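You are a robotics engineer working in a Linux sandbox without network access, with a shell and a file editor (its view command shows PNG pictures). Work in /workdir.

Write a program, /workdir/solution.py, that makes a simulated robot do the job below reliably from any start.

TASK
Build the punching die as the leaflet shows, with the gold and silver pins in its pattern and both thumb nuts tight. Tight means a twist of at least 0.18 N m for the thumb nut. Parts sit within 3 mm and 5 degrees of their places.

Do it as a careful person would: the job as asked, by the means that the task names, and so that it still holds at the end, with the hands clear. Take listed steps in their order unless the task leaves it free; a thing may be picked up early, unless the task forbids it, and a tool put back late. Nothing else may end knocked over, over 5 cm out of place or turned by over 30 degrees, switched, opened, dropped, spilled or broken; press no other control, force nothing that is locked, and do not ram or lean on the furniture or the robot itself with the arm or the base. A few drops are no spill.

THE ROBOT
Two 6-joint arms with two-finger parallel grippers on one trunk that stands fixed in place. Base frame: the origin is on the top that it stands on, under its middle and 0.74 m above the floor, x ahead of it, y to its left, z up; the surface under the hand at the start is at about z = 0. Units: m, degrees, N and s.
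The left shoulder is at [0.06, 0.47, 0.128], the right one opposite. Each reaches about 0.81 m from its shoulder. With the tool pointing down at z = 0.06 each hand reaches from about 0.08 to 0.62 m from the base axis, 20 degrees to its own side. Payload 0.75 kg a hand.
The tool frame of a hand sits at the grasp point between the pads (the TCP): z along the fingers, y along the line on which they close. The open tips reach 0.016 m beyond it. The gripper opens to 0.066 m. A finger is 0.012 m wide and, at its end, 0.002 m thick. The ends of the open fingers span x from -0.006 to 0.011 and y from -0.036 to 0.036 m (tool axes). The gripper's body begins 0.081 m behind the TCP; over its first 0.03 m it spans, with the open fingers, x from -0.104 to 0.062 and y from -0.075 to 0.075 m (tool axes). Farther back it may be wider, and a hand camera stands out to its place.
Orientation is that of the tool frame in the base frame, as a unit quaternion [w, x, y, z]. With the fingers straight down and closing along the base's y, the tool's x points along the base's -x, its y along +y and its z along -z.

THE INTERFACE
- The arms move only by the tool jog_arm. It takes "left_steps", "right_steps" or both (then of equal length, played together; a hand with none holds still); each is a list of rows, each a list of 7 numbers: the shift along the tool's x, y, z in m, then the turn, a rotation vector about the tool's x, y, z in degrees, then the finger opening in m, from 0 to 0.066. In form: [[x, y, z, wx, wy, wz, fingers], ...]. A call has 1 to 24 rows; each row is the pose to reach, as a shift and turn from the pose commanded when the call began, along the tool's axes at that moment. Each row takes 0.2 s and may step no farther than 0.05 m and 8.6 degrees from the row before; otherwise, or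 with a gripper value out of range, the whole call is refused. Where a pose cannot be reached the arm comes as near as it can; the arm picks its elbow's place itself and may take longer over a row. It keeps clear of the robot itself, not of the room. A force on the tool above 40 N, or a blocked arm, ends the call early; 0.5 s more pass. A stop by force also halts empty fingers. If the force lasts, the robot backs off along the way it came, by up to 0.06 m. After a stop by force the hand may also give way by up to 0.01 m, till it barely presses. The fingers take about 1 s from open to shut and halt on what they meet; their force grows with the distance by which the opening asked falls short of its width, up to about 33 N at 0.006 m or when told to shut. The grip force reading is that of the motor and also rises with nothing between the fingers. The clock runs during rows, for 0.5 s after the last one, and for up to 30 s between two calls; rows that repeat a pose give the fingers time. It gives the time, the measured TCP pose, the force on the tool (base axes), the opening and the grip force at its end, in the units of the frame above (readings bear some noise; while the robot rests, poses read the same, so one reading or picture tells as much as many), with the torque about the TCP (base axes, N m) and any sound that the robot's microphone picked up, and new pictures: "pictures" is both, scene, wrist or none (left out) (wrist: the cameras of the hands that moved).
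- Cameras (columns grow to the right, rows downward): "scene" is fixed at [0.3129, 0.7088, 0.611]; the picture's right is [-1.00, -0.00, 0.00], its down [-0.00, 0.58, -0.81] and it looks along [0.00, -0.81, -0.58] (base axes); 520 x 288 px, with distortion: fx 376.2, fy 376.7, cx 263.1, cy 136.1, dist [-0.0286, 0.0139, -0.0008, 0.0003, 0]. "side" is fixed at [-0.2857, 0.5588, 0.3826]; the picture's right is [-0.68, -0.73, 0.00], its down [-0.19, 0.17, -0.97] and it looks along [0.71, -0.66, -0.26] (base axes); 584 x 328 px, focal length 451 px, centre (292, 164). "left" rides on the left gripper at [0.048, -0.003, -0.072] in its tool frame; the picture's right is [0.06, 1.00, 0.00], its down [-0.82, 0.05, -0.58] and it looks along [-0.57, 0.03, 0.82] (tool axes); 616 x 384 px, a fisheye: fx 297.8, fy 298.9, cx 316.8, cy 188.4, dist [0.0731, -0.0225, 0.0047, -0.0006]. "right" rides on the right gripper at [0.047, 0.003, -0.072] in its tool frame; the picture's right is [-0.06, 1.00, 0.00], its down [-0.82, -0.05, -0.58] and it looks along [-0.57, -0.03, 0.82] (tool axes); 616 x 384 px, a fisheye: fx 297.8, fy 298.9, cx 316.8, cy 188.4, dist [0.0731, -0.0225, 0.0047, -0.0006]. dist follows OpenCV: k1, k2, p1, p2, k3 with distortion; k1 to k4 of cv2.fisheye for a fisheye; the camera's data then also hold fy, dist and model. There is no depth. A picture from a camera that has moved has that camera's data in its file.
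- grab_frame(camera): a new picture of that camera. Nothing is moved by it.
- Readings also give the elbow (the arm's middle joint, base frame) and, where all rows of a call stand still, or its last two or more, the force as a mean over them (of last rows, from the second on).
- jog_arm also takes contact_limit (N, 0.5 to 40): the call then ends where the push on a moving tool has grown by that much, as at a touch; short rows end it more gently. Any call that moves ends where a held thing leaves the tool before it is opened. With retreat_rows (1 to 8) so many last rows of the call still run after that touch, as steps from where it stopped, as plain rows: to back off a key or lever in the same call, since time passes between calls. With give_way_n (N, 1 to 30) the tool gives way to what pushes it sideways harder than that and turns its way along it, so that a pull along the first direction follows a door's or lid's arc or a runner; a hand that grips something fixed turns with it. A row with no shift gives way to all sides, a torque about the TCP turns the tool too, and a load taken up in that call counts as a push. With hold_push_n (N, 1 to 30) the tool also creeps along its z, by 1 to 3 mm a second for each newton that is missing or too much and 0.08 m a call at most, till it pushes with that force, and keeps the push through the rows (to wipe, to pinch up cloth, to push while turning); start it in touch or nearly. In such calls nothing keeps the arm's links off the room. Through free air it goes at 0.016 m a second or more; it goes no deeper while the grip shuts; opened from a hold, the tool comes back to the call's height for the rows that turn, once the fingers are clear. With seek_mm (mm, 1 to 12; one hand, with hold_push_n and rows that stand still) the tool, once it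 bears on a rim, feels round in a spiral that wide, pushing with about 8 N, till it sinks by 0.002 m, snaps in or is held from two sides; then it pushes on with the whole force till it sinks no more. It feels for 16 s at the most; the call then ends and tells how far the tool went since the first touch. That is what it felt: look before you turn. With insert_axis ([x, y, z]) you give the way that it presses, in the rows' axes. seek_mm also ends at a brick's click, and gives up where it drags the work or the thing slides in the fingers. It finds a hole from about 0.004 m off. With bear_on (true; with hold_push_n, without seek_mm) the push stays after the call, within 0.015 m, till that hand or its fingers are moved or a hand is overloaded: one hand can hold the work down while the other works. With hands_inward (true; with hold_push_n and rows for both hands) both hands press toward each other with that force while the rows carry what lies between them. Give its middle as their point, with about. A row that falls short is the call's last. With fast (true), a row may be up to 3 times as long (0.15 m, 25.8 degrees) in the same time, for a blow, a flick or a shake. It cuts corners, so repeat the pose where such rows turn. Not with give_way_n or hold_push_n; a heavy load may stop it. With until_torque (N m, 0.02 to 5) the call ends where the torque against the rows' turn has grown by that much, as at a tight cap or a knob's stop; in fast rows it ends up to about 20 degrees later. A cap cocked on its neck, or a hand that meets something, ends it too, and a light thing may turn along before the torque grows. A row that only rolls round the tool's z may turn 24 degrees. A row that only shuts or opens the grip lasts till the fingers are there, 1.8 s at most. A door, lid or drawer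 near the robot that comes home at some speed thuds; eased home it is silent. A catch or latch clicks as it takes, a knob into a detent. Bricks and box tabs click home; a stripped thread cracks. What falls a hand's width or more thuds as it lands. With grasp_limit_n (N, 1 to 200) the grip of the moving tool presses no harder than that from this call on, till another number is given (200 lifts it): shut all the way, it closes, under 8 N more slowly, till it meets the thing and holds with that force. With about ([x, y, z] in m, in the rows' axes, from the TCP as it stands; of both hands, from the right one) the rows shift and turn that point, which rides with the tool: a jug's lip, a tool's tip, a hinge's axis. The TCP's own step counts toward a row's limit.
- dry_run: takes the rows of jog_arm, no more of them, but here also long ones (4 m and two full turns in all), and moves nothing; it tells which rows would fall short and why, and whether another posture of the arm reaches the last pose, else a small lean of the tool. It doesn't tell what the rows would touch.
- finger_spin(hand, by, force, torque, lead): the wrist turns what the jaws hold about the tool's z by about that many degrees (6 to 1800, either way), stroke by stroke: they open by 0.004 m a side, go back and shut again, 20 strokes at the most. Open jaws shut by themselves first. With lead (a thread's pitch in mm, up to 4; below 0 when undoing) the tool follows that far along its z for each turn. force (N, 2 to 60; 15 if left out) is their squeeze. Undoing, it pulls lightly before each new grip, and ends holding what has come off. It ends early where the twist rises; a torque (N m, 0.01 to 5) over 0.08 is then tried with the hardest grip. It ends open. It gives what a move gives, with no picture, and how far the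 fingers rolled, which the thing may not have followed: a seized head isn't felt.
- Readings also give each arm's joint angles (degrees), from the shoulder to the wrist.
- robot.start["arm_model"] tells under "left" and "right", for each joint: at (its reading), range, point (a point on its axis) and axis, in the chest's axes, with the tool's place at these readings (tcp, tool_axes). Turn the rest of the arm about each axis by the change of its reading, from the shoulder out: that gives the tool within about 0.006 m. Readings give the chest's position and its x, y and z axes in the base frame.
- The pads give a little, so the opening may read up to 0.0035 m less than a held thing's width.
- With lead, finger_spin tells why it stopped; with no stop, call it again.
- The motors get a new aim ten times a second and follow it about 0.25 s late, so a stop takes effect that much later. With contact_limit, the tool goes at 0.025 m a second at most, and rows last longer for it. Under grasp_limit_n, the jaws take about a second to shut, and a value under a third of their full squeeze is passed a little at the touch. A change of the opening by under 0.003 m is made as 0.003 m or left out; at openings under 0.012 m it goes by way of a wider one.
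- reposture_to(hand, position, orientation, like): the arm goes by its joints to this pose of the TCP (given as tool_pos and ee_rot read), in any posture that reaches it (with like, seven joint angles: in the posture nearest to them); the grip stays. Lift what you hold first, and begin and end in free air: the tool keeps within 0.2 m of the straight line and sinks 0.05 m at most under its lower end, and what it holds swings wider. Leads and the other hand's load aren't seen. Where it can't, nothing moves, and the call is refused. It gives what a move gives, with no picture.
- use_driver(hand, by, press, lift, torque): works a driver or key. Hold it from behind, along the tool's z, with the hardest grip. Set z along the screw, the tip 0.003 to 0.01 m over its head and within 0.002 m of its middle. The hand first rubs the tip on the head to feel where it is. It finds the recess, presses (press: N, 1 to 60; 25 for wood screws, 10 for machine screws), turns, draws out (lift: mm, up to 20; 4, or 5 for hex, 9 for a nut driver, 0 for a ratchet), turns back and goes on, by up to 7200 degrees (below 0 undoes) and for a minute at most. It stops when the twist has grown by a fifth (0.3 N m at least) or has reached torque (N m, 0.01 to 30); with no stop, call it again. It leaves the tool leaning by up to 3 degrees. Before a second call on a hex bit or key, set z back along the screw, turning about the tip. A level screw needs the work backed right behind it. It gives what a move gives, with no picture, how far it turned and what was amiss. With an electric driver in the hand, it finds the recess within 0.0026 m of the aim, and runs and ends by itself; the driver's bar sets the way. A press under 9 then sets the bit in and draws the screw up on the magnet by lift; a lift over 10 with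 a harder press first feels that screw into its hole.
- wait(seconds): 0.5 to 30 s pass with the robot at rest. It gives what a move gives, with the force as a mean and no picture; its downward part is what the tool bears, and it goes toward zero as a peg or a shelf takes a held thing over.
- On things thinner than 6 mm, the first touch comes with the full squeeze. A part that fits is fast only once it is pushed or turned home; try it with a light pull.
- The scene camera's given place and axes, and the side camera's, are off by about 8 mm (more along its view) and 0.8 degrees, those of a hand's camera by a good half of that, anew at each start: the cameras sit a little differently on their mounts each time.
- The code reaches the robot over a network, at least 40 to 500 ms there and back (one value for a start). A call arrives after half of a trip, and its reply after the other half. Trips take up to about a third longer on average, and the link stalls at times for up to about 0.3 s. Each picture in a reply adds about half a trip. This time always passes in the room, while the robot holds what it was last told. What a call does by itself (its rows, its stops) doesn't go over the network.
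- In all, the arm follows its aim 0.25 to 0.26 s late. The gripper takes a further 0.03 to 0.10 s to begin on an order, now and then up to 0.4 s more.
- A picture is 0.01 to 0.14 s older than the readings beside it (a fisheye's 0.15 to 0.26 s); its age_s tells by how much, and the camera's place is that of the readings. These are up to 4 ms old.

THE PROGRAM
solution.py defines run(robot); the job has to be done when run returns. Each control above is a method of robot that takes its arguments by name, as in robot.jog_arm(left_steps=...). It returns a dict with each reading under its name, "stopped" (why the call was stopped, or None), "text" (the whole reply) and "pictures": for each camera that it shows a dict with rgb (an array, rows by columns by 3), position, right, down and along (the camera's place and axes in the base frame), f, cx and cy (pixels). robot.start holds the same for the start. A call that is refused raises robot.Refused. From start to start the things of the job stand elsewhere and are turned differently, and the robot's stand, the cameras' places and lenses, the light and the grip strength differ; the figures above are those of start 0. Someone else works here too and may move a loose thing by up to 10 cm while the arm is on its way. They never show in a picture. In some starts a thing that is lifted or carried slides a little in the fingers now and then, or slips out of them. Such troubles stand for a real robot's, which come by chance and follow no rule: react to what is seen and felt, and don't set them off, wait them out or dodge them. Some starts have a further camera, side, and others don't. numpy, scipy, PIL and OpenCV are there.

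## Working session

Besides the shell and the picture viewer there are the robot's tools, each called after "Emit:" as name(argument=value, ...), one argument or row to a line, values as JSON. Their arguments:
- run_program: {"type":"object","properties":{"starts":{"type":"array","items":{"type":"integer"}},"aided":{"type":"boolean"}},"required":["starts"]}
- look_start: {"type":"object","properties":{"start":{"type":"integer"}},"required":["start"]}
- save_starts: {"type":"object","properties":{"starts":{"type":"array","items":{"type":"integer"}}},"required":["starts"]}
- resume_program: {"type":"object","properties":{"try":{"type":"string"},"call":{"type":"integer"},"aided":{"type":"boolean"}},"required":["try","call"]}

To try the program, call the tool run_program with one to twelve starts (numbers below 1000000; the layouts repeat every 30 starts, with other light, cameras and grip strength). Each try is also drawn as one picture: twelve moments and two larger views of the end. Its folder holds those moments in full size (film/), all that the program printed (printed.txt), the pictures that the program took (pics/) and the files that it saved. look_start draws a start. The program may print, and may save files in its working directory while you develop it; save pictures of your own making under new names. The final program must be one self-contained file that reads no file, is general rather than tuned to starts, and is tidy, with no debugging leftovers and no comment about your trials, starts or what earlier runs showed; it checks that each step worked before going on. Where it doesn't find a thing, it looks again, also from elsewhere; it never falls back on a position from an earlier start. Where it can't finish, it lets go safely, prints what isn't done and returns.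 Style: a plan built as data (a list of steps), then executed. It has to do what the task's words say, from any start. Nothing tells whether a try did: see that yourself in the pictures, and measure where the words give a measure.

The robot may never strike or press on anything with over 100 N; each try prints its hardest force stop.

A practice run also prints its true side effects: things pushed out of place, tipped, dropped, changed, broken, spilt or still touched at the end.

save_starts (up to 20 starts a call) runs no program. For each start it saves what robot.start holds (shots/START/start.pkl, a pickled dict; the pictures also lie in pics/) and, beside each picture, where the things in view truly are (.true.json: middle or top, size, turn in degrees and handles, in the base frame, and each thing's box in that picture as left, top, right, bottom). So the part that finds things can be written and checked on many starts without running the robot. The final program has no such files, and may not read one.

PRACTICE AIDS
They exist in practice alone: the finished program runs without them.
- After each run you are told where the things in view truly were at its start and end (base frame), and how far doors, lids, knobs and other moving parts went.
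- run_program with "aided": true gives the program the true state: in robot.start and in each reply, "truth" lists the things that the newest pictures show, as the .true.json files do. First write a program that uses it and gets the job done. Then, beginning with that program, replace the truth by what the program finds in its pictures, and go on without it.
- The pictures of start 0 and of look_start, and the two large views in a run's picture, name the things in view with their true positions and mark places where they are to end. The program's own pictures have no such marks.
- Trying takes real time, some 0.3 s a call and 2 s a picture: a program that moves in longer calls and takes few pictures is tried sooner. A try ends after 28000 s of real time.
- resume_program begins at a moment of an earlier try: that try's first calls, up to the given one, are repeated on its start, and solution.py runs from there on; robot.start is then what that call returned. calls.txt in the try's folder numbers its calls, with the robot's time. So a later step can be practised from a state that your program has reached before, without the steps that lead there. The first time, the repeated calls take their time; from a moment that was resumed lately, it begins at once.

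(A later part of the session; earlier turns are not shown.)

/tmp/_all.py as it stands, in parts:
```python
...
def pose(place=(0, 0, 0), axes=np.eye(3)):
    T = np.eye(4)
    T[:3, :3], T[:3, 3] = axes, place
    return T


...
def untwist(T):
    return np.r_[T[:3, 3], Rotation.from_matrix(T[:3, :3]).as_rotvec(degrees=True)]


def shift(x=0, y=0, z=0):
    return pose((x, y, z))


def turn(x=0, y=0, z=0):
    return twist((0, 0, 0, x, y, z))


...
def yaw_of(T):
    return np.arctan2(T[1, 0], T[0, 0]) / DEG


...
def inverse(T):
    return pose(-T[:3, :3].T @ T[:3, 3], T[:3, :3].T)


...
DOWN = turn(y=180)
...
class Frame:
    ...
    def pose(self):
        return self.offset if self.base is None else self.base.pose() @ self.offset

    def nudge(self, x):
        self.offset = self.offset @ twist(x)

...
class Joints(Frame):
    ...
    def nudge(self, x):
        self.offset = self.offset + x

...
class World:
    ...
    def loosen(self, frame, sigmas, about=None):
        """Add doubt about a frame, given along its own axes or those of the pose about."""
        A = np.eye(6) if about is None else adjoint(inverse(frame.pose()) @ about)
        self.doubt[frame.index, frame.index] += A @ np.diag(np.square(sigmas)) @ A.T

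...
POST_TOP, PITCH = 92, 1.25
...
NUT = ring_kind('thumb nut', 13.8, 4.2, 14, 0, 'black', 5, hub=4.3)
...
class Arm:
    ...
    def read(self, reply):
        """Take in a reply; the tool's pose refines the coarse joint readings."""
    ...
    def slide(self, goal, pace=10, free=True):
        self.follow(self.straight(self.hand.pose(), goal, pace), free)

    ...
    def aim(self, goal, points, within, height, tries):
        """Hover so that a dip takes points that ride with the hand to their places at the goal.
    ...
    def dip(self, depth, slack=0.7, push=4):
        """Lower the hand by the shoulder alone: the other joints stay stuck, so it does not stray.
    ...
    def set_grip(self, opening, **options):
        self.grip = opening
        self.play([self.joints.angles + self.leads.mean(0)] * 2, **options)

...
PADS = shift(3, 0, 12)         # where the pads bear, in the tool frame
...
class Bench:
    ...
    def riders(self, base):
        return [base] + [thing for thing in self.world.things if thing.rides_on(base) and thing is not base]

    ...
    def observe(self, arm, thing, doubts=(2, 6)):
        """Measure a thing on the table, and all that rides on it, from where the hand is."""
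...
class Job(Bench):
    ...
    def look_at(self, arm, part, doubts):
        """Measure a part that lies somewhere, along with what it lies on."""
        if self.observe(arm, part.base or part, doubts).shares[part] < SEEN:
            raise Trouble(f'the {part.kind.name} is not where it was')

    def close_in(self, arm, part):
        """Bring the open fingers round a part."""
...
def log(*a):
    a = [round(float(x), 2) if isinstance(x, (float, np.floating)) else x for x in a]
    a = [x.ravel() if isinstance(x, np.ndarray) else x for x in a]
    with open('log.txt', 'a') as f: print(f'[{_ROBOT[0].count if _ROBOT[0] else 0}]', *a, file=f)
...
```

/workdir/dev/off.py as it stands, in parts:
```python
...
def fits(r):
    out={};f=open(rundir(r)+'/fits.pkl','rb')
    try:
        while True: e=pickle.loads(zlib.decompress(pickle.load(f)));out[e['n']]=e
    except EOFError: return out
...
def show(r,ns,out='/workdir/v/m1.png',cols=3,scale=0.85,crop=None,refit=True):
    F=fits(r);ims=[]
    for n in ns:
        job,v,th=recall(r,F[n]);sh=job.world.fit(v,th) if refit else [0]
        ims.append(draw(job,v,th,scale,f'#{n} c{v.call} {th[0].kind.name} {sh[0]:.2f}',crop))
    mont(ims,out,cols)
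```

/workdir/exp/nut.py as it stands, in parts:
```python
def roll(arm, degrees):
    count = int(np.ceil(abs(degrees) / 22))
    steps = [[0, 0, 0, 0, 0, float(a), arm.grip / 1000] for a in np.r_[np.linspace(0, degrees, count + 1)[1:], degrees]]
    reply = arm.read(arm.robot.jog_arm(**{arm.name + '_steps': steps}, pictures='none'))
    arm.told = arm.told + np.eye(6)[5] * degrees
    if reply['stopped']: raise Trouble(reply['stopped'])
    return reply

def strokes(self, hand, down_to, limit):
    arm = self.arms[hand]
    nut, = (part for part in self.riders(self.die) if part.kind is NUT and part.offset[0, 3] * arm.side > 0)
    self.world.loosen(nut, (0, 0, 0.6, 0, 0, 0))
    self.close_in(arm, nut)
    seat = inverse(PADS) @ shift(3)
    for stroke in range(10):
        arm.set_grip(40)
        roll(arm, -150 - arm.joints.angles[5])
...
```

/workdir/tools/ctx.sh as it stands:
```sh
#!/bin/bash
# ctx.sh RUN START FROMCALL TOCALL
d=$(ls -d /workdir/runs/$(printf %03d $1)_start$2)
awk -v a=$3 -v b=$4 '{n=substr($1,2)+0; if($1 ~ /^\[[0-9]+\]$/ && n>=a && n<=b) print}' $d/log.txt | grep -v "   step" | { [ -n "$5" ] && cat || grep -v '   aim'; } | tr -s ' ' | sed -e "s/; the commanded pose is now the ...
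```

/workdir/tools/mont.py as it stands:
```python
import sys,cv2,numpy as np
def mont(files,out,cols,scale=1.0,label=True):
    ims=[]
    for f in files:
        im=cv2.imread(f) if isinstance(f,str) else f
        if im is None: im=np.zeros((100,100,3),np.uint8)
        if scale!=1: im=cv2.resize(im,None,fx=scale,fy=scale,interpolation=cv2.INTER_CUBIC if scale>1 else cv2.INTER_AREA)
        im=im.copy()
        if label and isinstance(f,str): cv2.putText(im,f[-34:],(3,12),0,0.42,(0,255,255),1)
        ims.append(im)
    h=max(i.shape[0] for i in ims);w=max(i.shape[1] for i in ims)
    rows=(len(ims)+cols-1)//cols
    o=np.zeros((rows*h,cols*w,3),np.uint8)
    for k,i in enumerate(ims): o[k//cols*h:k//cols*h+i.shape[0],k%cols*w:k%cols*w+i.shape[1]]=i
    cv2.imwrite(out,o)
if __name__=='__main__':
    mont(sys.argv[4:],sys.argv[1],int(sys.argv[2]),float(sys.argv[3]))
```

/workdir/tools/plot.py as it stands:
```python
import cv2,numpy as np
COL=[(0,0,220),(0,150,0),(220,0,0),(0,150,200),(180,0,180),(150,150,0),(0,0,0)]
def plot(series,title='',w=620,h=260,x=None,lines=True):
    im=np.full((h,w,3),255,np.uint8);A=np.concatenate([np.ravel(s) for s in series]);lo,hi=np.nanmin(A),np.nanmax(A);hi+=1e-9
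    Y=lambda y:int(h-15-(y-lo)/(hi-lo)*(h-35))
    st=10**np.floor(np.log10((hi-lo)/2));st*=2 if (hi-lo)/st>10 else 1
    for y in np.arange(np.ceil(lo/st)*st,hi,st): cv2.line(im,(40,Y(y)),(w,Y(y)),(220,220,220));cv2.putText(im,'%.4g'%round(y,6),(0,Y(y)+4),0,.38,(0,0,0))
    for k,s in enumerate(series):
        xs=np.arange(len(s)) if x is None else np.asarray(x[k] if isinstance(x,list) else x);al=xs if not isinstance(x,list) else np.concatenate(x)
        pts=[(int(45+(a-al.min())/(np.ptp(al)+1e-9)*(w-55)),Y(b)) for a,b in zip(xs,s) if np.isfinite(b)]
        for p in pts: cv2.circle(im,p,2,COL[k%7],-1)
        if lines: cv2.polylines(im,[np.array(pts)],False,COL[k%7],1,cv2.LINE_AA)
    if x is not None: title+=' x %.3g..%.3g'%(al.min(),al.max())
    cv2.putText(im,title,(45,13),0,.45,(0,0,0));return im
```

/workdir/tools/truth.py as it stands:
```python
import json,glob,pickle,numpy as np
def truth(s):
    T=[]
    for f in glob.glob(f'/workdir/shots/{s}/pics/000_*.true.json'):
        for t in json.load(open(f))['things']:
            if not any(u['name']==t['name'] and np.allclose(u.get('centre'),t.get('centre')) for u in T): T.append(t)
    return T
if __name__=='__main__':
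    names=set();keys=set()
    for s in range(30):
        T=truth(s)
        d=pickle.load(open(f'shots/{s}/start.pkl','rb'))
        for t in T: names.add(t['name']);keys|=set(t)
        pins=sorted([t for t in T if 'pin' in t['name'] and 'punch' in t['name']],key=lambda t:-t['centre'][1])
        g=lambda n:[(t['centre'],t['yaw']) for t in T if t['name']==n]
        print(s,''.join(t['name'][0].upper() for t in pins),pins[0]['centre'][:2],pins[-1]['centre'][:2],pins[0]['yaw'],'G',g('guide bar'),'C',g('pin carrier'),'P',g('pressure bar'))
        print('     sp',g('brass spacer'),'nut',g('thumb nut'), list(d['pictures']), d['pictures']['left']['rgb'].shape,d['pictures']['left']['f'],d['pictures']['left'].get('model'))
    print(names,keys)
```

```bash
cd /workdir
grep -c TEXT runs/025_start11/log.txt; grep TEXT runs/025_start11/log.txt | cut -c1-250 | tail -5
python3 - <<'EOF'
s=open('/workdir/exp/nut.py').read()
s=s[:s.index('def strokes')]+'''
def strokes(self, hand, down_to, plan):
    arm = self.arms[hand]
    nut, = (part for part in self.riders(self.die) if part.kind is NUT and part.offset[0, 3] * arm.side > 0)
    self.world.loosen(nut, (0, 0, 0.6, 0, 0, 0))
    self.close_in(arm, nut)
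    tights = 0
    for stroke in range(14):
        seat = inverse(PADS) @ shift(3 - (plan[tights] if tights < len(plan) else 0))
        arm.set_grip(40)
        roll(arm, (-60 if tights else -150) - arm.joints.angles[5])
        self.world.loosen(nut, (0, 0, 0.3, 0, 0, 0))
        self.look_at(arm, nut, (0.3, 2))
        def hold():
            T = nut.pose() @ shift(z=9) @ DOWN @ seat
            return T @ turn(z=yaw_of(inverse(T) @ arm.hand.pose()))
        tr = [(t['centre'], t['yaw']) for t in arm.robot.last.get('truth', []) if 'nut' in t['name']]
        log('EXP', hand, stroke, 'nut z', nut.offset[2, 3], 'hand off', untwist(inverse(hold()) @ arm.hand.pose()), 'die', untwist(self.die.pose())[[0, 1, 5]], tr)
        if nut.offset[2, 3] < down_to or tights >= len(plan): break
        arm.aim(hold(), [(0, 0, 12)], 0.5, 0, 4)
        high = (arm.hand.pose() - hold())[2, 3]
        if high > 1: arm.dip(high + 0.5, push=1)
        log('EXP    aimed', plan[tights], untwist(inverse(hold()) @ arm.hand.pose()))
        arm.set_grip(0)
        tight = 0; rows = []
        step = 6 if tights else 15 if nut.offset[2, 3] < 83.3 else 100
        for seg in range(8 if tights else 300 // step):
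            r = roll(arm, step)
            rows.append([(arm.told - arm.joints.angles)[5], r[hand + '_moment'][2], arm.opening, *untwist(inverse(hold()) @ arm.hand.pose())[:2]])
            if not tights: nut.nudge(np.array([0, 0, -step / 360 * PITCH, 0, 0, 0]))
            if not tights and r[hand + '_moment'][2] > 0.2: tight = 1; break
        if step < 100:
            for name, col in zip(('lag', 'Mz', 'w', 'x', 'y'), np.array(rows).T): log('EXP      ', name, col)
        if tights or tight: tights += 1
    arm.set_grip(40)
    arm.slide(shift(z=30) @ arm.hand.pose(), free=False)

def experiment(job, robot):
    strokes(job, 'right', 84.5, [0])
    strokes(job, 'left', 70, [0, 3, 1.5, 0])
    strokes(job, 'right', 70, [0, 3, 1.5, 4.5])
    strokes(job, 'left', 70, [3, 3])
'''
open('/workdir/exp/nut2.py','w').write(s)
EOF
./build.py exp 22/11 188 exp/nut2.py
```

```text
1
[845] TEXT jog_arm {'pictures': 'none'} ['stopped in row 3 (left hand): the held thing left the tool; the commanded pose is now the measured one'] stopped in row 3 (left hand): the held thing left the tool; the commanded pose is now the measured one
resume 022_start11 call 688
```

Emit:
resume_program(
  try="022_start11",
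  call=688,
  aided=true,
)

```text
start 11: the program ran to its end; ended at 1848 s after 288 calls; force stops 0; side effects: none; picture: runs/026_start11/film.png
truly, at the start (base frame, m): guide bar middle [0.416, -0.266, 0.019], turned -1.0 degrees; pin carrier middle [0.415, -0.374, 0.016], turned -1.0 degrees; pressure bar middle [0.415, -0.321, 0.016], turned -1.0 degrees; long punch pin middle [0.41, 0.084, 0.032], turned -89.0 degrees; short punch pin middle [0.409, 0.12, 0.03], turned -89.0 degrees; long punch pin middle [0.41, 0.048, 0.032], turned -89.0 degrees; short punch pin middle [0.411, 0.012, 0.03], turned -89.0 degrees; short punch pin middle [0.412, -0.096, 0.03], turned -89.0 degrees; long punch pin middle [0.411, -0.024, 0.032], turned -89.0 degrees; short punch pin middle [0.413, -0.132, 0.03], turned -89.0 degrees; long punch pin middle [0.412, -0.06, 0.032], turned -89.0 degrees; brass spacer middle [0.178, 0.27, 0.021], turned -111.0 degrees; urethane buffer middle [0.233, 0.248, 0.02], turned -111.0 degrees; brass spacer middle [0.156, 0.214, 0.021], turned -111.0 degrees; urethane buffer middle [0.211, 0.192, 0.02], turned -111.0 degrees; thumb nut middle [0.289, 0.226, 0.017], turned 69.0 degrees
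truly, at the end (base frame, m): guide bar middle [0.297, -0.025, 0.03], turned 90.0 degrees; pin carrier middle [0.297, -0.025, 0.061], turned 90.0 degrees; pressure bar middle [0.297, -0.025, 0.078], turned 90.0 degrees; long punch pin middle [0.296, 0.063, 0.049], turned -105.0 degrees; short punch pin middle [0.296, 0.039, 0.051], turned -106.0 degrees; long punch pin middle [0.296, 0.013, 0.049], turned -105.0 degrees; short punch pin middle [0.297, -0.013, 0.051], turned -135.0 degrees; short punch pin middle [0.297, -0.037, 0.051], turned -75.0 degrees; long punch pin middle [0.297, -0.063, 0.049], turned -74.0 degrees; short punch pin middle [0.297, -0.088, 0.051], turned -75.0 degrees; long punch pin middle [0.297, -0.114, 0.049], turned -75.0 degrees; urethane buffer middle [0.297, 0.097, 0.046], turned -120.0 degrees; urethane buffer middle [0.298, -0.147, 0.047], turned -151.0 degrees; thumb nut middle [0.297, 0.097, 0.089], turned -141.0 degrees; thumb nut middle [0.297, -0.147, 0.089], turned 50.0 degrees; die plate middle [0.297, -0.025, 0.047], turned -90.0 degrees
failed at -1 Trouble('the die is not where it was')
```

```bash
cd /workdir; grep EXP runs/026_start11/log.txt | tr -s ' ' | cut -c1-200 | tail -n +12
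```

```text
[759] EXP aimed 0 [ 0.63 -0.89 -0.58 -0.96 0.29 0. ]
[766] EXP right 6 nut z 84.24 hand off [ 1.08 -1.38 -2.47 -0.96 0.43 0. ] die [297.37 -24.69 89.69] [([0.297, 0.097, 0.097], 60.0), ([0.297, -0.147, 0.091], 41.0)]
[780] EXP left 0 nut z 89.19 hand off [ 0.71 -0.14 0.42 -0.09 -0.64 -0. ] die [297.34 -24.13 89.81] [([0.297, 0.097, 0.097], 60.0), ([0.297, -0.147, 0.091], 41.0)]
[783] EXP aimed 0 [-0.02 -0.01 0.52 -0.14 -0.79 -0. ]
[790] EXP left 1 nut z 88.35 hand off [-0.04 0.8 0.65 -0.14 -0.66 -0. ] die [297.48 -24.08 89.8 ] [([0.297, 0.097, 0.096], 120.0), ([0.297, -0.147, 0.091], 41.0)]
[794] EXP aimed 0 [ 0.25 0.13 0.45 0.04 -0.45 0. ]
[801] EXP left 2 nut z 87.61 hand off [-0.43 0.08 1.83 0.11 -0.36 0. ] die [297.5 -24.28 89.82] [([0.297, 0.097, 0.095], -180.0), ([0.297, -0.147, 0.091], 41.0)]
[801] EXP aimed 0 [-0.43 0.08 1.83 0.11 -0.36 0. ]
[808] EXP left 3 nut z 86.59 hand off [-0.38 0.48 1.79 0.11 -0.18 0. ] die [297.51 -24.29 89.83] [([0.297, 0.097, 0.094], -120.0), ([0.297, -0.147, 0.091], 41.0)]
[808] EXP aimed 0 [-0.38 0.48 1.79 0.11 -0.18 0. ]
[815] EXP left 4 nut z 85.52 hand off [-0.65 0.63 1.66 0.13 -0.15 0. ] die [297.56 -24.19 89.83] [([0.297, 0.097, 0.093], -59.0), ([0.297, -0.147, 0.091], 41.0)]
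[818] EXP aimed 0 [ 0.14 -0.15 -0.19 0.5 0.39 -0. ]
[825] EXP left 5 nut z 84.59 hand off [-1.02 0.8 -0.56 0.31 0.23 -0. ] die [297.61 -24.22 89.82] [([0.297, 0.097, 0.092], -1.0), ([0.297, -0.147, 0.091], 41.0)]
[832] EXP aimed 0 [ 0.04 -0.17 1.83 0.51 0.43 -0. ]
[839] EXP left 6 nut z 83.44 hand off [-0.22 0.26 1.02 0.45 0.45 -0. ] die [297.46 -24.21 89.83] [([0.297, 0.097, 0.091], 59.0), ([0.297, -0.147, 0.091], 41.0)]
[839] EXP aimed 0 [-0.22 0.26 1.02 0.45 0.45 -0. ]
[846] EXP left 7 nut z 82.67 hand off [-1.3 0.04 0.9 0.49 0.36 -0. ] die [297.53 -24.4 89.82] [([0.297, 0.097, 0.09], 117.0), ([0.297, -0.147, 0.091], 41.0)]
[850] EXP aimed 0 [-0.97 -0.21 0.28 0.53 0.47 -0. ]
[866] EXP lag [0.37 0.28 0.44 0.34 0.67 0.76 0.69 0.49 0.48 0.75 0.87 0.86 1.1 0.96 1.26]
[866] EXP Mz [0.02 0.01 0.04 0.03 0.06 0.1 0.08 0.09 0.1 0.11 0.13 0.12 0.14 0.18 0.21]
[866] EXP w [26.7 26.7 26.7 26.7 26.7 26.7 26.7 26.7 26.7 26.7 26.7 26.7 26.7 26.7 26.7]
[866] EXP x [-0.79 -0.83 -0.8 -0.74 -0.55 -0.42 -0.32 -0.18 0.1 0.14 0.28 0.27 0.16 0.18 0.07]
[866] EXP y [ 0.07 0.17 0.2 0.32 0.34 0.41 0.39 0.29 0.33 0.21 0.04 -0.09 -0.09 -0.21 -0.28]
[869] EXP left 8 nut z 83.17 hand off [ 0.13 -2.43 1.24 0.93 -0.33 0. ] die [297.28 -24.3 89.82] [([0.297, 0.097, 0.089], -107.0), ([0.297, -0.147, 0.091], 41.0)]
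[873] EXP aimed 3 [ 0.98 -0.1 0.76 0.45 -0.08 0. ]
[882] EXP lag [1.1 1.05 1.06 1.36 1.66 0.82 0.98 1.4 ]
[882] EXP Mz [0.14 0.21 0.2 0.28 0.25 0.05 0.24 0.28]
[882] EXP w [26.4 26.4 26.4 26.4 26.4 26. 25.4 25.4]
[882] EXP x [1.61 1.45 1.28 1.13 1.14 2.42 3.31 3.78]
[882] EXP y [-2.42 -2.54 -2.65 -2.8 -2.73 -2.56 -2.03 -1.76]
[885] EXP left 9 nut z 83.55 hand off [ 3.45 3.78 0.41 -0.09 0.44 0. ] die [297.3 -24.19 89.82] [([0.297, 0.097, 0.089], -125.0), ([0.297, -0.147, 0.091], 41.0)]
[889] EXP aimed 1.5 [-0.33 0.74 0.42 0.81 -0.74 0.01]
[898] EXP lag [1.48 1.6 1.18 0.86 0.39 1.1 1.09 1.3 ]
[898] EXP Mz [0.32 0.31 0.25 0.12 0.07 0.16 0.24 0.24]
[898] EXP w [26.7 26.7 27. 27. 26.7 26.4 26.4 26.7]
[898] EXP x [-0.74 -0.87 -0.69 -0.72 -0.53 -0.29 0.16 1.13]
[898] EXP y [-1.3 -1.26 -1.23 -1.21 -1.18 -1.12 -1.37 -1.29]
[901] EXP left 10 nut z 83.67 hand off [ 1.13 2.06 1.19 0.98 -0.5 0. ] die [297.24 -24.24 89.84] [([0.297, 0.097, 0.089], -137.0), ([0.297, -0.147, 0.091], 41.0)]
[905] EXP aimed 0 [ 0.37 0.58 -0.38 1.01 -0.45 0. ]
[914] EXP lag [0.69 1.2 1.47 0.68 0.87 1.38 1.19 1.16]
[914] EXP Mz [0.14 0.31 0.28 0.16 0.21 0.28 0.13 0.16]
[914] EXP w [26.4 26.4 26.7 26.4 26. 25.7 25.4 24.5]
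[914] EXP x [0.53 0.88 1.68 2.9 4.19 5. 6.05 7.27]
[914] EXP y [ 0.41 0.22 -0.04 0.01 0.25 0.22 -0.05 0.17]
[917] EXP left 11 nut z 83.67 hand off [ 4.92 5.17 0.2 -0.22 0.29 0. ] die [297.16 -24.27 89.8 ] [([0.297, 0.097, 0.089], -141.0), ([0.297, -0.147, 0.091], 41.0)]
[930] EXP right 0 nut z 83.31 hand off [ 1.4 -0.07 0.92 -0.27 -0.27 -0. ] die [297.07 -24.55 89.71] [([0.297, 0.097, 0.089], -141.0), ([0.297, -0.147, 0.091], 41.0)]
[931] EXP aimed 0 [ 0.47 0.24 0.78 -0.17 -0.65 -0. ]
[938] EXP right 1 nut z 82.24 hand off [ 1.48 0.07 -0.12 -0.16 -0.42 -0. ] die [296.87 -24.37 89.75] [([0.297, 0.097, 0.089], -141.0), ([0.297, -0.147, 0.09], 102.0)]
[939] EXP aimed 0 [ 0.65 -0.02 -0.25 -0.12 -0.68 -0. ]
[941] EXP lag [1.04]
[941] EXP Mz [0.25]
[941] EXP w [26.4]
[941] EXP x [0.87]
[941] EXP y [0.2]
[944] EXP right 2 nut z 82.13 hand off [ 2.98 0.11 -0.76 -0.6 -0.03 -0. ] die [296.92 -24.51 89.71] [([0.297, 0.097, 0.089], -141.0), ([0.297, -0.147, 0.09], 88.0)]
[951] EXP aimed 3 [-0.04 -1.33 0.24 -0.1 -0.5 -0. ]
[960] EXP lag [0.59 0.91 1.2 1.33 1.11 1.39 1.2 1.01]
[960] EXP Mz [0.1 0.18 0.24 0.26 0.26 0.3 0.3 0.34]
[960] EXP w [26.7 26.4 26.4 26.4 26.4 26.4 26.4 26.4]
[960] EXP x [-0.01 -0.76 -0.54 -0.53 -0.44 -0.43 -0.53 -0.51]
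[960] EXP y [ 0.7 0.57 0.29 0.04 -0.33 -0.69 -1.04 -1.23]
[963] EXP right 3 nut z 82.07 hand off [-0.76 -2.24 1.78 -0.17 0.1 0. ] die [296.76 -24.57 89.72] [([0.297, 0.097, 0.089], -141.0), ([0.297, -0.147, 0.089], 55.0)]
[964] EXP aimed 1.5 [ 0.25 0.21 0.85 -0.86 0.34 0. ]
[973] EXP lag [0.73 0.92 1.5 1.57 1.4 1.26 0.42 0.32]
[973] EXP Mz [0.11 0.16 0.33 0.36 0.38 0.29 0.12 0.12]
[973] EXP w [27. 26.4 26.4 26.4 27. 26.7 26.4 26.4]
[973] EXP x [-0.07 0.29 0.49 1.25 2.39 3.74 4.6 3.06]
[973] EXP y [-0. -0.1 -0.2 -0.34 -0.62 -0.7 -0.68 -1.01]
```

```bash
cd /workdir && grep -E "fit#" runs/026_start11/log.txt | tail -22 | tr -s ' ' | cut -c1-150; python3 - <<'EOF'
exec(open('/workdir/dev/off.py').read())
F=fits('26');ns=[n for n in F if F[n]['call'] in (846,869,885,944,963)]+[max(F)]
show('26',ns,cols=3,scale=1.05)
EOF
```

```text
[777] fit#13 die:0.91 guide :0.91 pin ca:0.86 pressu:0.86 thumb :0.90 prior 1.7 n 281
[780] fit#14 die:0.77 pressu:0.83 thumb :0.73 prior 1.6 n 143
[790] fit#15 die:0.76 pressu:0.83 thumb :0.80 prior 0.9 n 142
[801] fit#16 die:0.81 pressu:0.79 thumb :0.85 prior 1.0 n 142
[808] fit#17 die:0.82 pressu:0.91 thumb :0.76 prior 0.6 n 141
[815] fit#18 die:0.83 pressu:0.91 thumb :0.76 prior 0.5 n 138
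[825] fit#19 die:0.84 pressu:0.86 thumb :0.87 prior 0.4 n 138
[839] fit#20 die:0.85 pressu:0.91 thumb :0.72 prior 0.8 n 139
[846] fit#21 die:0.88 pressu:0.90 thumb :0.80 prior 1.1 n 136
[869] fit#22 die:0.92 guide :0.95 pin ca:0.89 pressu:0.73 buffer:0.70 thumb :0.80 prior 3.6 n 434
[885] fit#23 die:0.93 guide :0.91 pin ca:0.89 pressu:0.78 buffer:0.82 thumb :0.81 prior 1.6 n 426
[901] fit#24 die:0.93 guide :0.96 pin ca:0.92 pressu:0.81 buffer:0.82 thumb :0.71 prior 1.5 n 441
[917] fit#25 die:0.95 guide :0.96 pin ca:0.94 pressu:0.80 buffer:0.73 thumb :0.66 prior 0.9 n 435
[922] fit#26 die:0.87 guide :0.83 pin ca:0.85 pressu:0.95 thumb :0.80 thumb :0.91 prior 1.5 n 503
[924] fit#27 die:0.88 guide :0.87 pin ca:0.84 pressu:0.94 buffer:0.60 thumb :0.57 thumb :0.82 prior 0.8 n 450
[927] fit#28 die:0.85 guide :0.81 pin ca:0.84 pressu:0.95 buffer:0.60 thumb :0.70 prior 1.4 n 387
[930] fit#29 die:0.91 guide :0.94 pin ca:0.96 pressu:0.92 buffer:0.75 thumb :0.77 prior 2.5 n 356
[938] fit#30 die:0.88 guide :0.95 pin ca:0.96 pressu:0.29 buffer:0.75 thumb :0.72 prior 1.6 n 369
[944] fit#31 die:0.79 guide :0.94 pin ca:0.96 pressu:0.77 thumb :0.73 prior 2.5 n 340
[963] fit#32 die:0.83 guide :0.94 pin ca:0.96 pressu:0.87 thumb :0.70 prior 1.3 n 338
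[976] fit#33 die:0.44 guide :0.90 pin ca:0.95 pressu:0.86 thumb :0.70 prior 1.1 n 317
[976] fit#34 die:0.44 guide :0.90 pin ca:0.95 pressu:0.85 thumb :0.73 prior 1.1 n 318
```

View /workdir/v/m1.png

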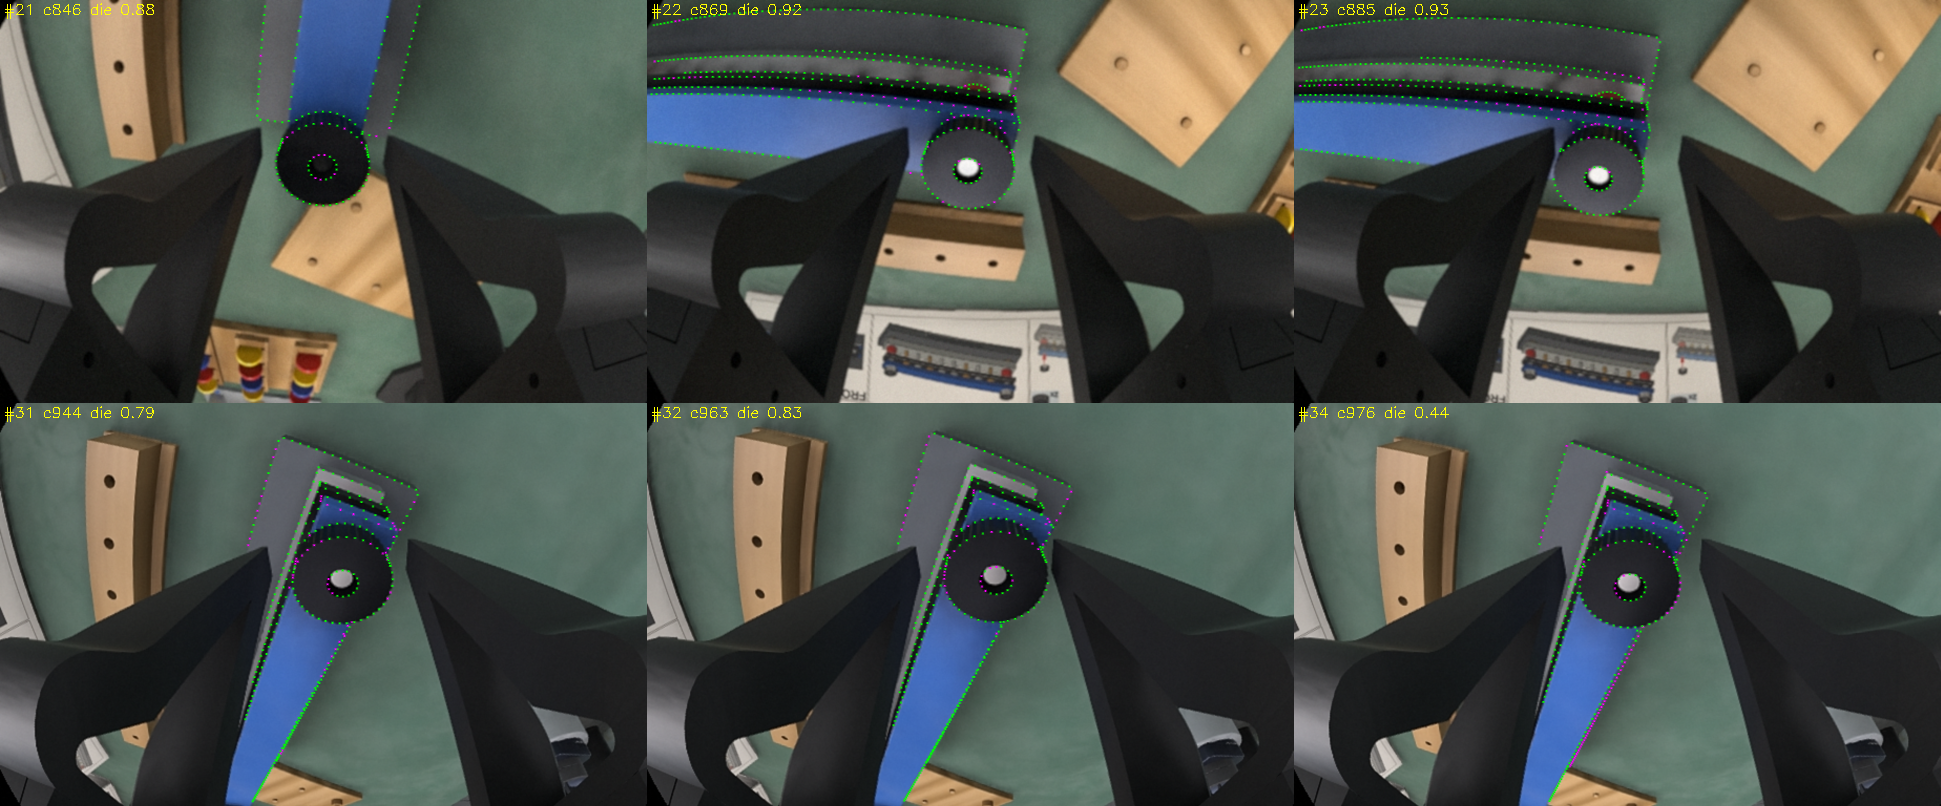

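```bash
cd /workdir
W=160 tools/ctx.sh 22 5 110 135; echo; W=160 tools/ctx.sh 22 5 468 484; echo;  grep -E "STEP|TROUBLE|dipped" runs/022_start5/log.txt | tail -42 | tr -s ' ' | cut -c1-110
```

```text
[110] fit#45 die:0.93 spacer:0.81 prior 1.1 n 326
[110] mounted 0.81 [-0.18 -0.03 0.1 -0. -0. 0. ]
[110] STEP 12 mount guide bar right die 0 92 23 t 233.3 real 206.59 04:01:53
[110] pick guide bar 2.05 [ 40.55 5.86 123.34 0.04 52.85 61.36]
[113] fit#46 guide :0.65 prior 0.6 n 208
[115] fit#47 guide :0.69 prior 0.8 n 204
[116] dip 16.24 told 14.24 left 1.92
[117] dip 16.24 told 16.17 left 0.7
[118] fit#48 guide :0.81 prior 0.5 n 208
[118] closed in [-0.51 0.34 -0.61 -0.25 -0.13 0.18]
[119] grip 29.7
[121] TEXT
[121] fit#49 guide :0.33 prior 3.2 n 208
[121] TROUBLE the guide bar has slipped
[126] fit#50 guide :0.91 prior 3.0 n 207
[128] fit#51 guide :0.56 prior 1.1 n 368
[128] fit#52 guide :0.33 prior 1.8 n 310
[128] fit#53 guide :0.38 prior 2.6 n 330
[130] fit#54 guide :0.69 prior 0.9 n 167
[132] fit#55 guide :0.74 prior 1.0 n 384
[132] fit#56 guide :0.36 prior 1.5 n 310
[132] fit#57 guide :0.27 prior 2.2 n 310
[132] pick guide bar 2.07 [ 40.61 5.76 123.28 -0.27 52.85 62.02]
[134] fit#58 guide :0.67 prior 0.6 n 209

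[468] TEXT
[468] dip 3.35 told 3.69 left 2.03
[469] TEXT
[469] dip 3.35 told 5.72 left 2.03
[470] TEXT
[470] dip 3.35 told 6.35 left 1.93
[470] seated 1.93
[471] TEXT
[472] TEXT
[473] TEXT
[473] fit#136 die:0.75 guide :0.88 pin ca:0.95 gold p:0.62 prior 2.5 n 291
[473] mounted 0.62 [ 0.34 0.41 1.46 -0.04 0.03 0. ]
[473] STEP 19 mount gold pin right pin carrier -38.1 8 -33 t 832.6 real 782.55 04:11:29
[473] pick gold pin 8.2 [47.26 44.48 53.06 -0.68 74.3 -0.22]
[474] TEXT
[475] TEXT
[475] fit#137 rack:0.95 silver:0.63 gold p:0.66 silver:0.64 silver:0.74 prior 5.0 n 340
[476] TEXT
[477] TEXT
[477] fit#138 rack:0.83 gold p:0.42 silver:0.57 silver:0.69 prior 1.0 n 381
[477] TROUBLE the gold pin is not where it was
[478] TEXT
[479] TEXT
[480] TEXT
[481] TEXT
[481] fit#139 rack:0.93 silver:0.77 gold p:0.90 prior 1.7 n 463
[481] fit#140 rack:0.44 silver:0.45 gold p:0.59 silver:0.51 silver:0.31 prior 3.9 n 360
[481] pick gold pin 9.6 [48.47 45.15 51.86 -0.7 74.94 1.25]
[482] TEXT
[483] TEXT
[483] fit#141 rack:0.91 silver:0.70 gold p:0.72 silver:0.64 silver:0.77 prior 1.3 n 381
[484] TEXT

[413] STEP 17 mount gold pin left pin carrier 38.1 8 -33 t 734.1 real 679.3 04:09:46
[434] dipped 0 [ 1.61 0.8 -7.74]
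[441] STEP 18 mount gold pin right pin carrier -88.9 8 -33 t 777.4 real 720.72 04:10:27
[465] dipped 0 [ 0.51 0.4 -4.76]
[473] STEP 19 mount gold pin right pin carrier -38.1 8 -33 t 832.6 real 782.55 04:11:29
[477] TROUBLE the gold pin is not where it was
[509] dipped 0 [ 0.55 -0.04 -6.63]
[516] STEP 20 mount silver pin right pin carrier -63.5 8 -29 t 899.6 real 864.3 04:12:51
[534] dipped 0 [ 0.35 0.23 -4.43]
[543] STEP 21 mount silver pin right pin carrier -12.7 8 -29 t 943.6 real 922.57 04:13:49
[563] dipped 0 [-0.17 0.05 -5.99]
[570] STEP 22 mount silver pin left pin carrier 63.5 8 -29 t 986.3 real 978.39 04:14:45
[598] dipped 0 [ 0.91 0.11 -5.85]
[606] STEP 23 mount silver pin left pin carrier 12.7 8 -29 t 1045.3 real 1049.91 04:15:56
[641] dipped 0 [-0.45 -2.45 0.45]
[664] dipped 1 [-0.85 1.1 0.47]
[687] dipped 2 [-1.68 -3.63 0.25]
[710] dipped 3 [-2.43 1.77 0.14]
[733] dipped 4 [ 1.6 -5.24 0.39]
[756] dipped 5 [-2.17 -5.25 0.26]
[779] dipped 6 [-0.9 -7.14 0.54]
[802] dipped 7 [-1.61 -6.38 0.45]
[802] TROUBLE the silver pin does not go in
[827] dipped 0 [-1.35 -8.73 0.6 ]
[850] dipped 1 [-1.76 -9.06 0.49]
[873] dipped 2 [-1.62 -9.42 0.6 ]
[896] dipped 3 [ -1.36 -10.29 0.42]
[919] dipped 4 [ -2.16 -11.14 1.92]
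[942] dipped 5 [ -5.46 -12.33 0.89]
[965] dipped 6 [ -2.71 -13.71 0.85]
[988] dipped 7 [ -5.47 -13.19 1.52]
[988] TROUBLE the silver pin does not go in
[1013] dipped 0 [ 0.57 -16.7 -7.54]
[1020] STEP 24 mount pressure bar right die 0 92 75 t 1731.4 real 1778.36 04:28:05
[1051] dipped 0 [ 0.49 -0.92 3.53 0.47 -1.24 1.14]
[1073] dipped 1 [-1.82 0.37 2.84 -1.83 0.56 1.18]
[1092] dipped 2 [ 2.53 -0.18 -7.44 2.51 -0.95 -4.3 ]
[1098] STEP 25 mount thumb nut left die 121.9 92 89 t 1844.4 real 1912.02 04:30:18
[1131] dipped 0 [ 0.06 0.2 -1.69]
[1132] TROUBLE the left arm stopped early (stopped in row 4 (left hand): the held thing left the tool; the com
[1136] TROUBLE the thumb nut is lost
[1138] TROUBLE the thumb nut is lost
```

```bash
cd /workdir && for s in 1 2 5 6 7 11 12 13; do echo "== $s"; awk '/STEP/{st=$3; nm=$5} /dipped/{ if(st>=16) printf "%s:%s[%s %s %s] ", st,$3,$4 $5,$6,$7 }' <(tr -d '[]' < runs/022_start$s/log.txt | tr -s ' ' | awk '/dipped/{print $1,$2,$3,$4" ",$5,$6;next}{print}' | sed 's/dipped \([0-9]\) /dipped \1 /') | fold -w 220; echo; done
```

```text
== 1
16:0[3.02-6.09 -5.09 ] 17:0[-0.07-2.48 0.58 ] 17:1[1.080.27 -10.06 ] 18:0[-0.630.2 -6.72 ] 19:0[-0.010.25 -4.96 ] 20:0[-0.62-0. -7.68 ] 21:0[-1.520.71 -8.17 ] 22:0[0.45-0.14 -4.5 ] 23:0[0.430.14 -6.65 ] 24:0[0.010.04 -0.
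43 ] 24:1[-2.230.39 -0.68 ] 24:2[1.320.24 -7.14 ] 25:0[-0.51-0.42 -3.85 ] 26:0[0.010.45 -3.37 ] 
== 2
16:0[-0.08-0.19 -5.16 ] 17:0[0.18-0.03 -4.82 ] 18:0[-0.510.69 -6.72 ] 19:0[-0.050.51 -3.9 ] 20:0[-1.140.01 -4.26 ] 21:0[-0.890.48 -8.83 ] 22:0[0.250.46 -5.09 ] 23:0[0.860.13 -5.29 ] 24:0[0.420.32 -5.64 ] 25:0[-1.11-0.67 
1.09 ] 25:1[0.330.61 -1.4 ] 25:2[-3.04-1.6 1.65 ] 25:3[0.130.69 -1.63 ] 25:4[0.40.83 -1.15 ] 
== 5
16:0[0.10.15 -5.5 ] 17:0[1.610.8 -7.74 ] 18:0[0.510.4 -4.76 ] 19:0[0.55-0.04 -6.63 ] 20:0[0.350.23 -4.43 ] 21:0[-0.170.05 -5.99 ] 22:0[0.910.11 -5.85 ] 23:0[-0.45-2.45 0.45 ] 23:1[-0.851.1 0.47 ] 23:2[-1.68-3.63 0.25 ] 2
3:3[-2.431.77 0.14 ] 23:4[1.6-5.24 0.39 ] 23:5[-2.17-5.25 0.26 ] 23:6[-0.9-7.14 0.54 ] 23:7[-1.61-6.38 0.45 ] 23:0[-1.35-8.73 0.6 ] 23:1[-1.76-9.06 0.49 ] 23:2[-1.62-9.42 0.6 ] 23:3[-1.36-10.29 0.42 ] 23:4[-2.16-11.14 1.
92 ] 23:5[-5.46-12.33 0.89 ] 23:6[-2.71-13.71 0.85 ] 23:7[-5.47-13.19 1.52 ] 23:0[0.57-16.7 -7.54 ] 24:0[0.49-0.92 3.53 ] 24:1[-1.820.37 2.84 ] 24:2[2.53-0.18 -7.44 ] 25:0[0.060.2 -1.69 ] 
== 6
16:0[0.240.27 -6.31 ] 17:0[-0.45-0.06 -5.79 ] 18:0[-1.060.73 -8.35 ] 19:0[-0.49-0.16 -5.4 ] 20:0[0.330.07 -4.65 ] 21:0[-0.790.46 -5.01 ] 22:0[-1.44-0.21 -4.64 ] 23:0[0.10.2 -4. ] 24:0[0.41-0.55 -0.09 ] 24:1[-0.71-0.38 -0
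.23 ] 24:2[1.751.05 -7.06 ] 25:0[0.280.05 -1.51 ] 25:1[0.980.46 -0.52 ] 
== 7
16:0[0.540.01 -8.04 ] 17:0[0.620.21 -4.92 ] 18:0[-1.050.86 -8.14 ] 19:0[-0.330.15 -4.97 ] 20:0[-0.190.47 -4.57 ] 21:0[-1.650.79 -8.56 ] 22:0[0.35-0.2 -5.35 ] 23:0[-0.16-0.3 -7.44 ] 24:0[0.16-0.07 0.12 ] 24:1[-1.83-0.64 -
0.58 ] 24:2[1.250.26 -4.73 ] 25:0[-0.11-0.02 -2.12 ] 26:0[0.20.19 -2.66 ] 
== 11
16:0[0.150.49 -8.04 ] 17:0[1.440.57 -5.96 ] 18:0[-0.520.81 -4.39 ] 19:0[-0.60.91 -6.08 ] 20:0[-0.460.64 -4.97 ] 21:0[-0.14-0.41 -4.21 ] 22:0[0.640.75 -5.42 ] 23:0[1.070.1 -7.02 ] 24:0[0.56-0.36 1.16 ] 24:1[-0.86-1.38 1.3
4 ] 24:2[1.180.45 -10.31 ] 25:0[-0.25-0.05 -3.23 ] 26:0[-0.20.79 -1.6 ] 26:0[0.520.37 -2.35 ] 
== 12
16:0[0.12-3.13 -5.15 ] 17:0[0.85-0.1 -7.26 ] 18:0[-0.17-0.03 -6.67 ] 19:0[-0.990.83 -7.3 ] 20:0[-0.180.01 -4.3 ] 21:0[-0.120.02 -6.04 ] 22:0[0.630.04 -6.95 ] 23:0[0.640.54 -8.09 ] 24:0[-0.130.15 0.17 ] 24:1[-2.110.05 0.7
9 ] 24:0[-0.44-0.24 0.93 ] 24:1[-1.430.26 0.56 ] 24:2[0.920.34 -12.86 ] 25:0[0.380.09 -1.95 ] 26:0[0.65-0.49 -3.79 ] 
== 13
16:0[-0.221.11 -7.82 ] 17:0[-0.4-0.2 -7.73 ] 18:0[-0.790.57 -7.69 ] 19:0[-1.250.51 -8.42 ] 20:0[-0.660.03 -4.71 ] 21:0[-0.960.28 -5.75 ] 22:0[0.370.38 -8. ] 23:0[-0.140.07 -7.22 ] 24:0[0.410.66 1.61 ] 24:1[1.10.48 -11.29
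 ] 24:2[0.71-2.04 1.26 ] 24:3[-0.62-0.72 1.45 ] 24:4[-3.04-0.45 1.85 ] 24:5[4.03-1.4 2.15 ] 24:6[0.720.57 -6.11 ] 25:0[-0.310.1 -2.49 ] 26:0[0.370.24 -1.67 ] 26:1[0.37-0.14 -1.33 ] 26:2[-0.42-0.06 -0.4 ] 
```

```bash
cd /workdir && for s in 1 2 5 6 7 12 13; do echo "== $s"; sed -n '/STEP 24/,/STEP 25/p' runs/022_start$s/log.txt | grep -E "closed in|held|dipped|thread" | tr -s ' ' | sed -e 's/\] \[.*//' | cut -c1-70 | tr '\n' ' ' | fold -w 230; echo; done; for s in 2 7 13; do echo "== guide/carrier $s"; sed -n -e '/STEP 12/,/STEP 13/p' -e '/STEP 15/,/STEP 16/p' runs/022_start$s/log.txt | grep -E "closed in|held|dipped" | tr -s ' ' | sed -e 's/\] \[.*//' | cut -c1-70 | tr '\n' ' ' | fold -w 230; echo; done
```

```text
== 1
[582] closed in [ 1.04 -0.86 1.12 0.62 0.28 0.11] [585] held [-1.22 -0.04 3.97 [585] thread pressure bar 1.02 [ 61.42 31.86 69.6 2.58 77.63 -30.48] [588] held [-1.11 -0.39 4.24 [607] held [-0.86 -0.35 4.19 [607] dipped 0 [ 0.01 0.
04 -0.43 0.01 0.49 0.34] [609] held [-1.02 -0.42 4.32 [629] held [-0.79 -0.37 4.24 [629] dipped 1 [-2.23 0.39 -0.68 -2.23 -0.03 0.37] [631] held [-1.01 -0.43 4.32 [637] held [-0.55 -0.4 4.27 [637] dipped 2 [ 1.32 0.24 -7.14 1.32 0
.02 -7.94] 
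== 2
[496] closed in [0.99 0.01 0.26 0. 0.01 0.15] [499] held [-0.92 0.06 4.75 [499] thread pressure bar 0.95 [ 61.54 32.74 68.05 1.16 79.71 -28.59] [502] held [-0.07 -0.09 3.74 [508] held [ 0.24 -0.19 4.12 [508] dipped 0 [ 0.42 0.32 -
5.64 0.41 0.96 -7.48] 
== 5
[1029] closed in [-0.28 0.12 0.12 -0.23 0.11 0.11] [1032] held [ 0.33 -0.09 4.8  [1032] thread pressure bar 0.96 [ 61.79 33.7 66.83 -0.19 81.4 -28.78] [1035] held [ 1.08 -0.16 6.32 [1051] held [ 1.58 -0.26 6.73 [1051] dipped 0 [ 0
.49 -0.92 3.53 0.47 -1.24 1.14] [1053] held [ 1.81 -0.21 6.73 [1073] held [ 1.69 -0.31 6.98 [1073] dipped 1 [-1.82 0.37 2.84 -1.83 0.56 1.18] [1075] held [ 1.58 -0.23 6.77 [1092] held [ 1.37 -0.33 7.13 [1092] dipped 2 [ 2.53 -0.18
 -7.44 2.51 -0.95 -4.3 ] 
== 6
[576] closed in [ 0.72 -0.31 1.37 -0.18 -0.21 0.08] [579] held [-0.79 -0.05 3.84 [579] thread pressure bar 0.92 [ 60.98 32.73 68.4 1.99 79.71 -27.5 ] [581] held [-0.83 -0.02 2.97 [600] held [-0.58 -0.12 3.36 [600] dipped 0 [ 0.41 
-0.55 -0.09 0.41 -0.29 1. ] [602] held [-0.34 -0.19 3.82 [609] held [-0.37 -0.15 3.7  [609] dipped 1 [-0.71 -0.38 -0.23 -0.71 -0.35 0.14] [611] held [-0.19 -0.19 3.84 [621] held [ 0.15 -0.16 3.71 [621] dipped 2 [ 1.75 1.05 -7.06 1
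.75 0.9 -5.72] 
== 7
[542] closed in [ 0.54 -0.97 1.18 0.26 0.05 0.01] [545] held [-0.77 0.07 3.94 [545] thread pressure bar 0.92 [ 60.65 32.28 68.9 3.73 79.11 -27.57] [548] held [-0.21 -0.12 2.83 [563] held [ 0.03 -0.24 3.29 [563] dipped 0 [ 0.16 -0.
07 0.12 0.16 -0.17 0.02] [565] held [ 0.08 -0.18 2.91 [577] held [ 0.18 -0.3 3.35 [577] dipped 1 [-1.83 -0.64 -0.58 -1.83 -0.25 -0.44] [579] held [ 0.34 -0.35 3.82 [583] held [ 0.36 -0.34 3.76 [583] dipped 2 [ 1.25 0.26 -4.73 1.25
 -0.13 -6.44] 
== 12
[598] closed in [0.64 0.93 0.2 0.13 0.12 0.55] [601] held [-0.61 -0.04 4.44 [601] thread pressure bar 1.0 [ 60.81 33.2 67.48 2.1 80.81 -29.98] [603] held [ 0.27 -0.12 3.3  [610] held [ 0.62 -0.18 3.47 [610] dipped 0 [-0.13 0.15 0.
17 -0.13 -0.62 0.8 ] [612] held [ 0.97 -0.16 3.01 [619] held [ 1.36 -0.21 3.36 [619] dipped 1 [-2.11 0.05 0.79 -2.11 -0.38 0.43] [623] thread pressure bar 1.01 [ 60.84 33.4 67.03 2.24 81.43 -30.35] [625] held [ 1.3 -0.19 3.02 [631
] held [ 1.53 -0.23 3.37 [631] dipped 0 [-0.44 -0.24 0.93 -0.44 -0.31 0.24] [633] held [ 1.39 -0.22 3.07 [639] held [ 1.55 -0.25 3.33 [639] dipped 1 [-1.43 0.26 0.56 -1.43 -0.42 -0.06] [641] held [ 1.21 -0.23 3.06 [661] held [ 1.4
2 -0.25 3.35 [661] dipped 2 [ 0.92 0.34 -12.86 0.95 -0.09 -9.1 ] 
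== 13
[553] closed in [ 1.19 -0.54 0.52 0.11 0.03 0.07] [556] held [-2.03 -0.12 4.69 [556] thread pressure bar 0.95 [ 63.69 34.07 66.57 -5.95 80.96 -28.41] [559] held [-1.29 -0.09 4.09 [579] held [-0.88 -0.08 4.08 [579] dipped 0 [0.41 0
.66 1.61 0.41 0.07 0.33] [581] held [-0.48 -0.12 3.93 [601] held [-0.71 -0.07 3.85 [601] dipped 1 [ 1.1 0.48 -11.29 0.78 -2.37 0.86] [603] held [-0.81 -0.1 3.87 [623] held [-0.75 -0.09 3.95 [623] dipped 2 [ 0.71 -2.04 1.26 0.71 -2
.8 0.91] [625] held [-0.64 -0.12 3.87 [630] held [-0.7 -0.09 3.94 [630] dipped 3 [-0.62 -0.72 1.45 -0.62 -0.4 0.89] [632] held [-0.7 -0.11 3.93 [640] held [-0.77 -0.09 3.91 [640] dipped 4 [-3.04 -0.45 1.85 -3.04 -0.26 1.55] [642] 
held [-0.77 -0.11 3.87 [662] held [-0.73 -0.08 3.94 [662] dipped 5 [ 4.03 -1.4 2.15 4.03 -0.66 1.58] [664] held [-0.8 -0.11 3.91 [671] held [-0.73 -0.11 3.97 [671] dipped 6 [ 0.72 0.57 -6.11 0.71 0.99 -8.61] 
== guide/carrier 2
[131] closed in [-0.23 0.02 -0.45 0.08 -0.09 0.33] [134] held [ 0.43 -0.03 7.42 [137] held [ 0.09 -0.07 7.82 [146] held [ 0.25 -0.06 7.67 [146] dipped 0 [-0.73 -0.01 -4.31 -0.76 -0.19 -7.59] [238] closed in [-0.29 -0.34 0.04 -0.14
 0.05 0.03] [241] held [ 0.23 -0.05 5.09 [244] held [ 0.06 -0.09 5.23 [250] held [ 0.11 -0.05 5.25 [250] dipped 0 [-0.1 0.46 -5.34 -0.12 0.54 -8.12] 
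== guide/carrier 7
[131] closed in [ 0.88 -0.04 0.34 -0.11 0.19 0.22] [134] held [-0.86 -0.08 6.6  [137] held [-0.82 -0.12 6.57 [156] held [-0.84 -0.14 6.59 [156] dipped 0 [-0.35 0.28 -6.25 -0.37 0.63 -8.99] [255] closed in [-0.76 -0.38 0.04 0.02 0.
4 0.02] [258] held [ 0.97 -0.02 4.92 [261] held [ 1.01 -0.07 4.94 [268] held [ 0.98 -0.04 4.98 [268] dipped 0 [-0.5 0.46 -4.32 -0.51 0.02 -6.94] 
== guide/carrier 13
[137] closed in [-0.17 0.35 0.36 -0.09 -0.11 -0.06] [140] held [ 0.57 -0.11 6.58 [143] held [ 0.27 -0.16 6.92 [156] held [ 0.23 -0.16 6.99 [156] dipped 0 [-0.1 -0.25 -5.78 -0.13 0.18 -9.45] [263] closed in [-0.18 0.49 -0.25 0.18 0
.53 -0. ] [266] held [ 0.02 -0.07 5.23 [269] held [-0.17 -0.09 5.5  [273] held [-0.24 -0.08 5.47 [273] dipped 0 [ 0.24 0.18 -3.31 0.23 0.04 -5.65] 
```

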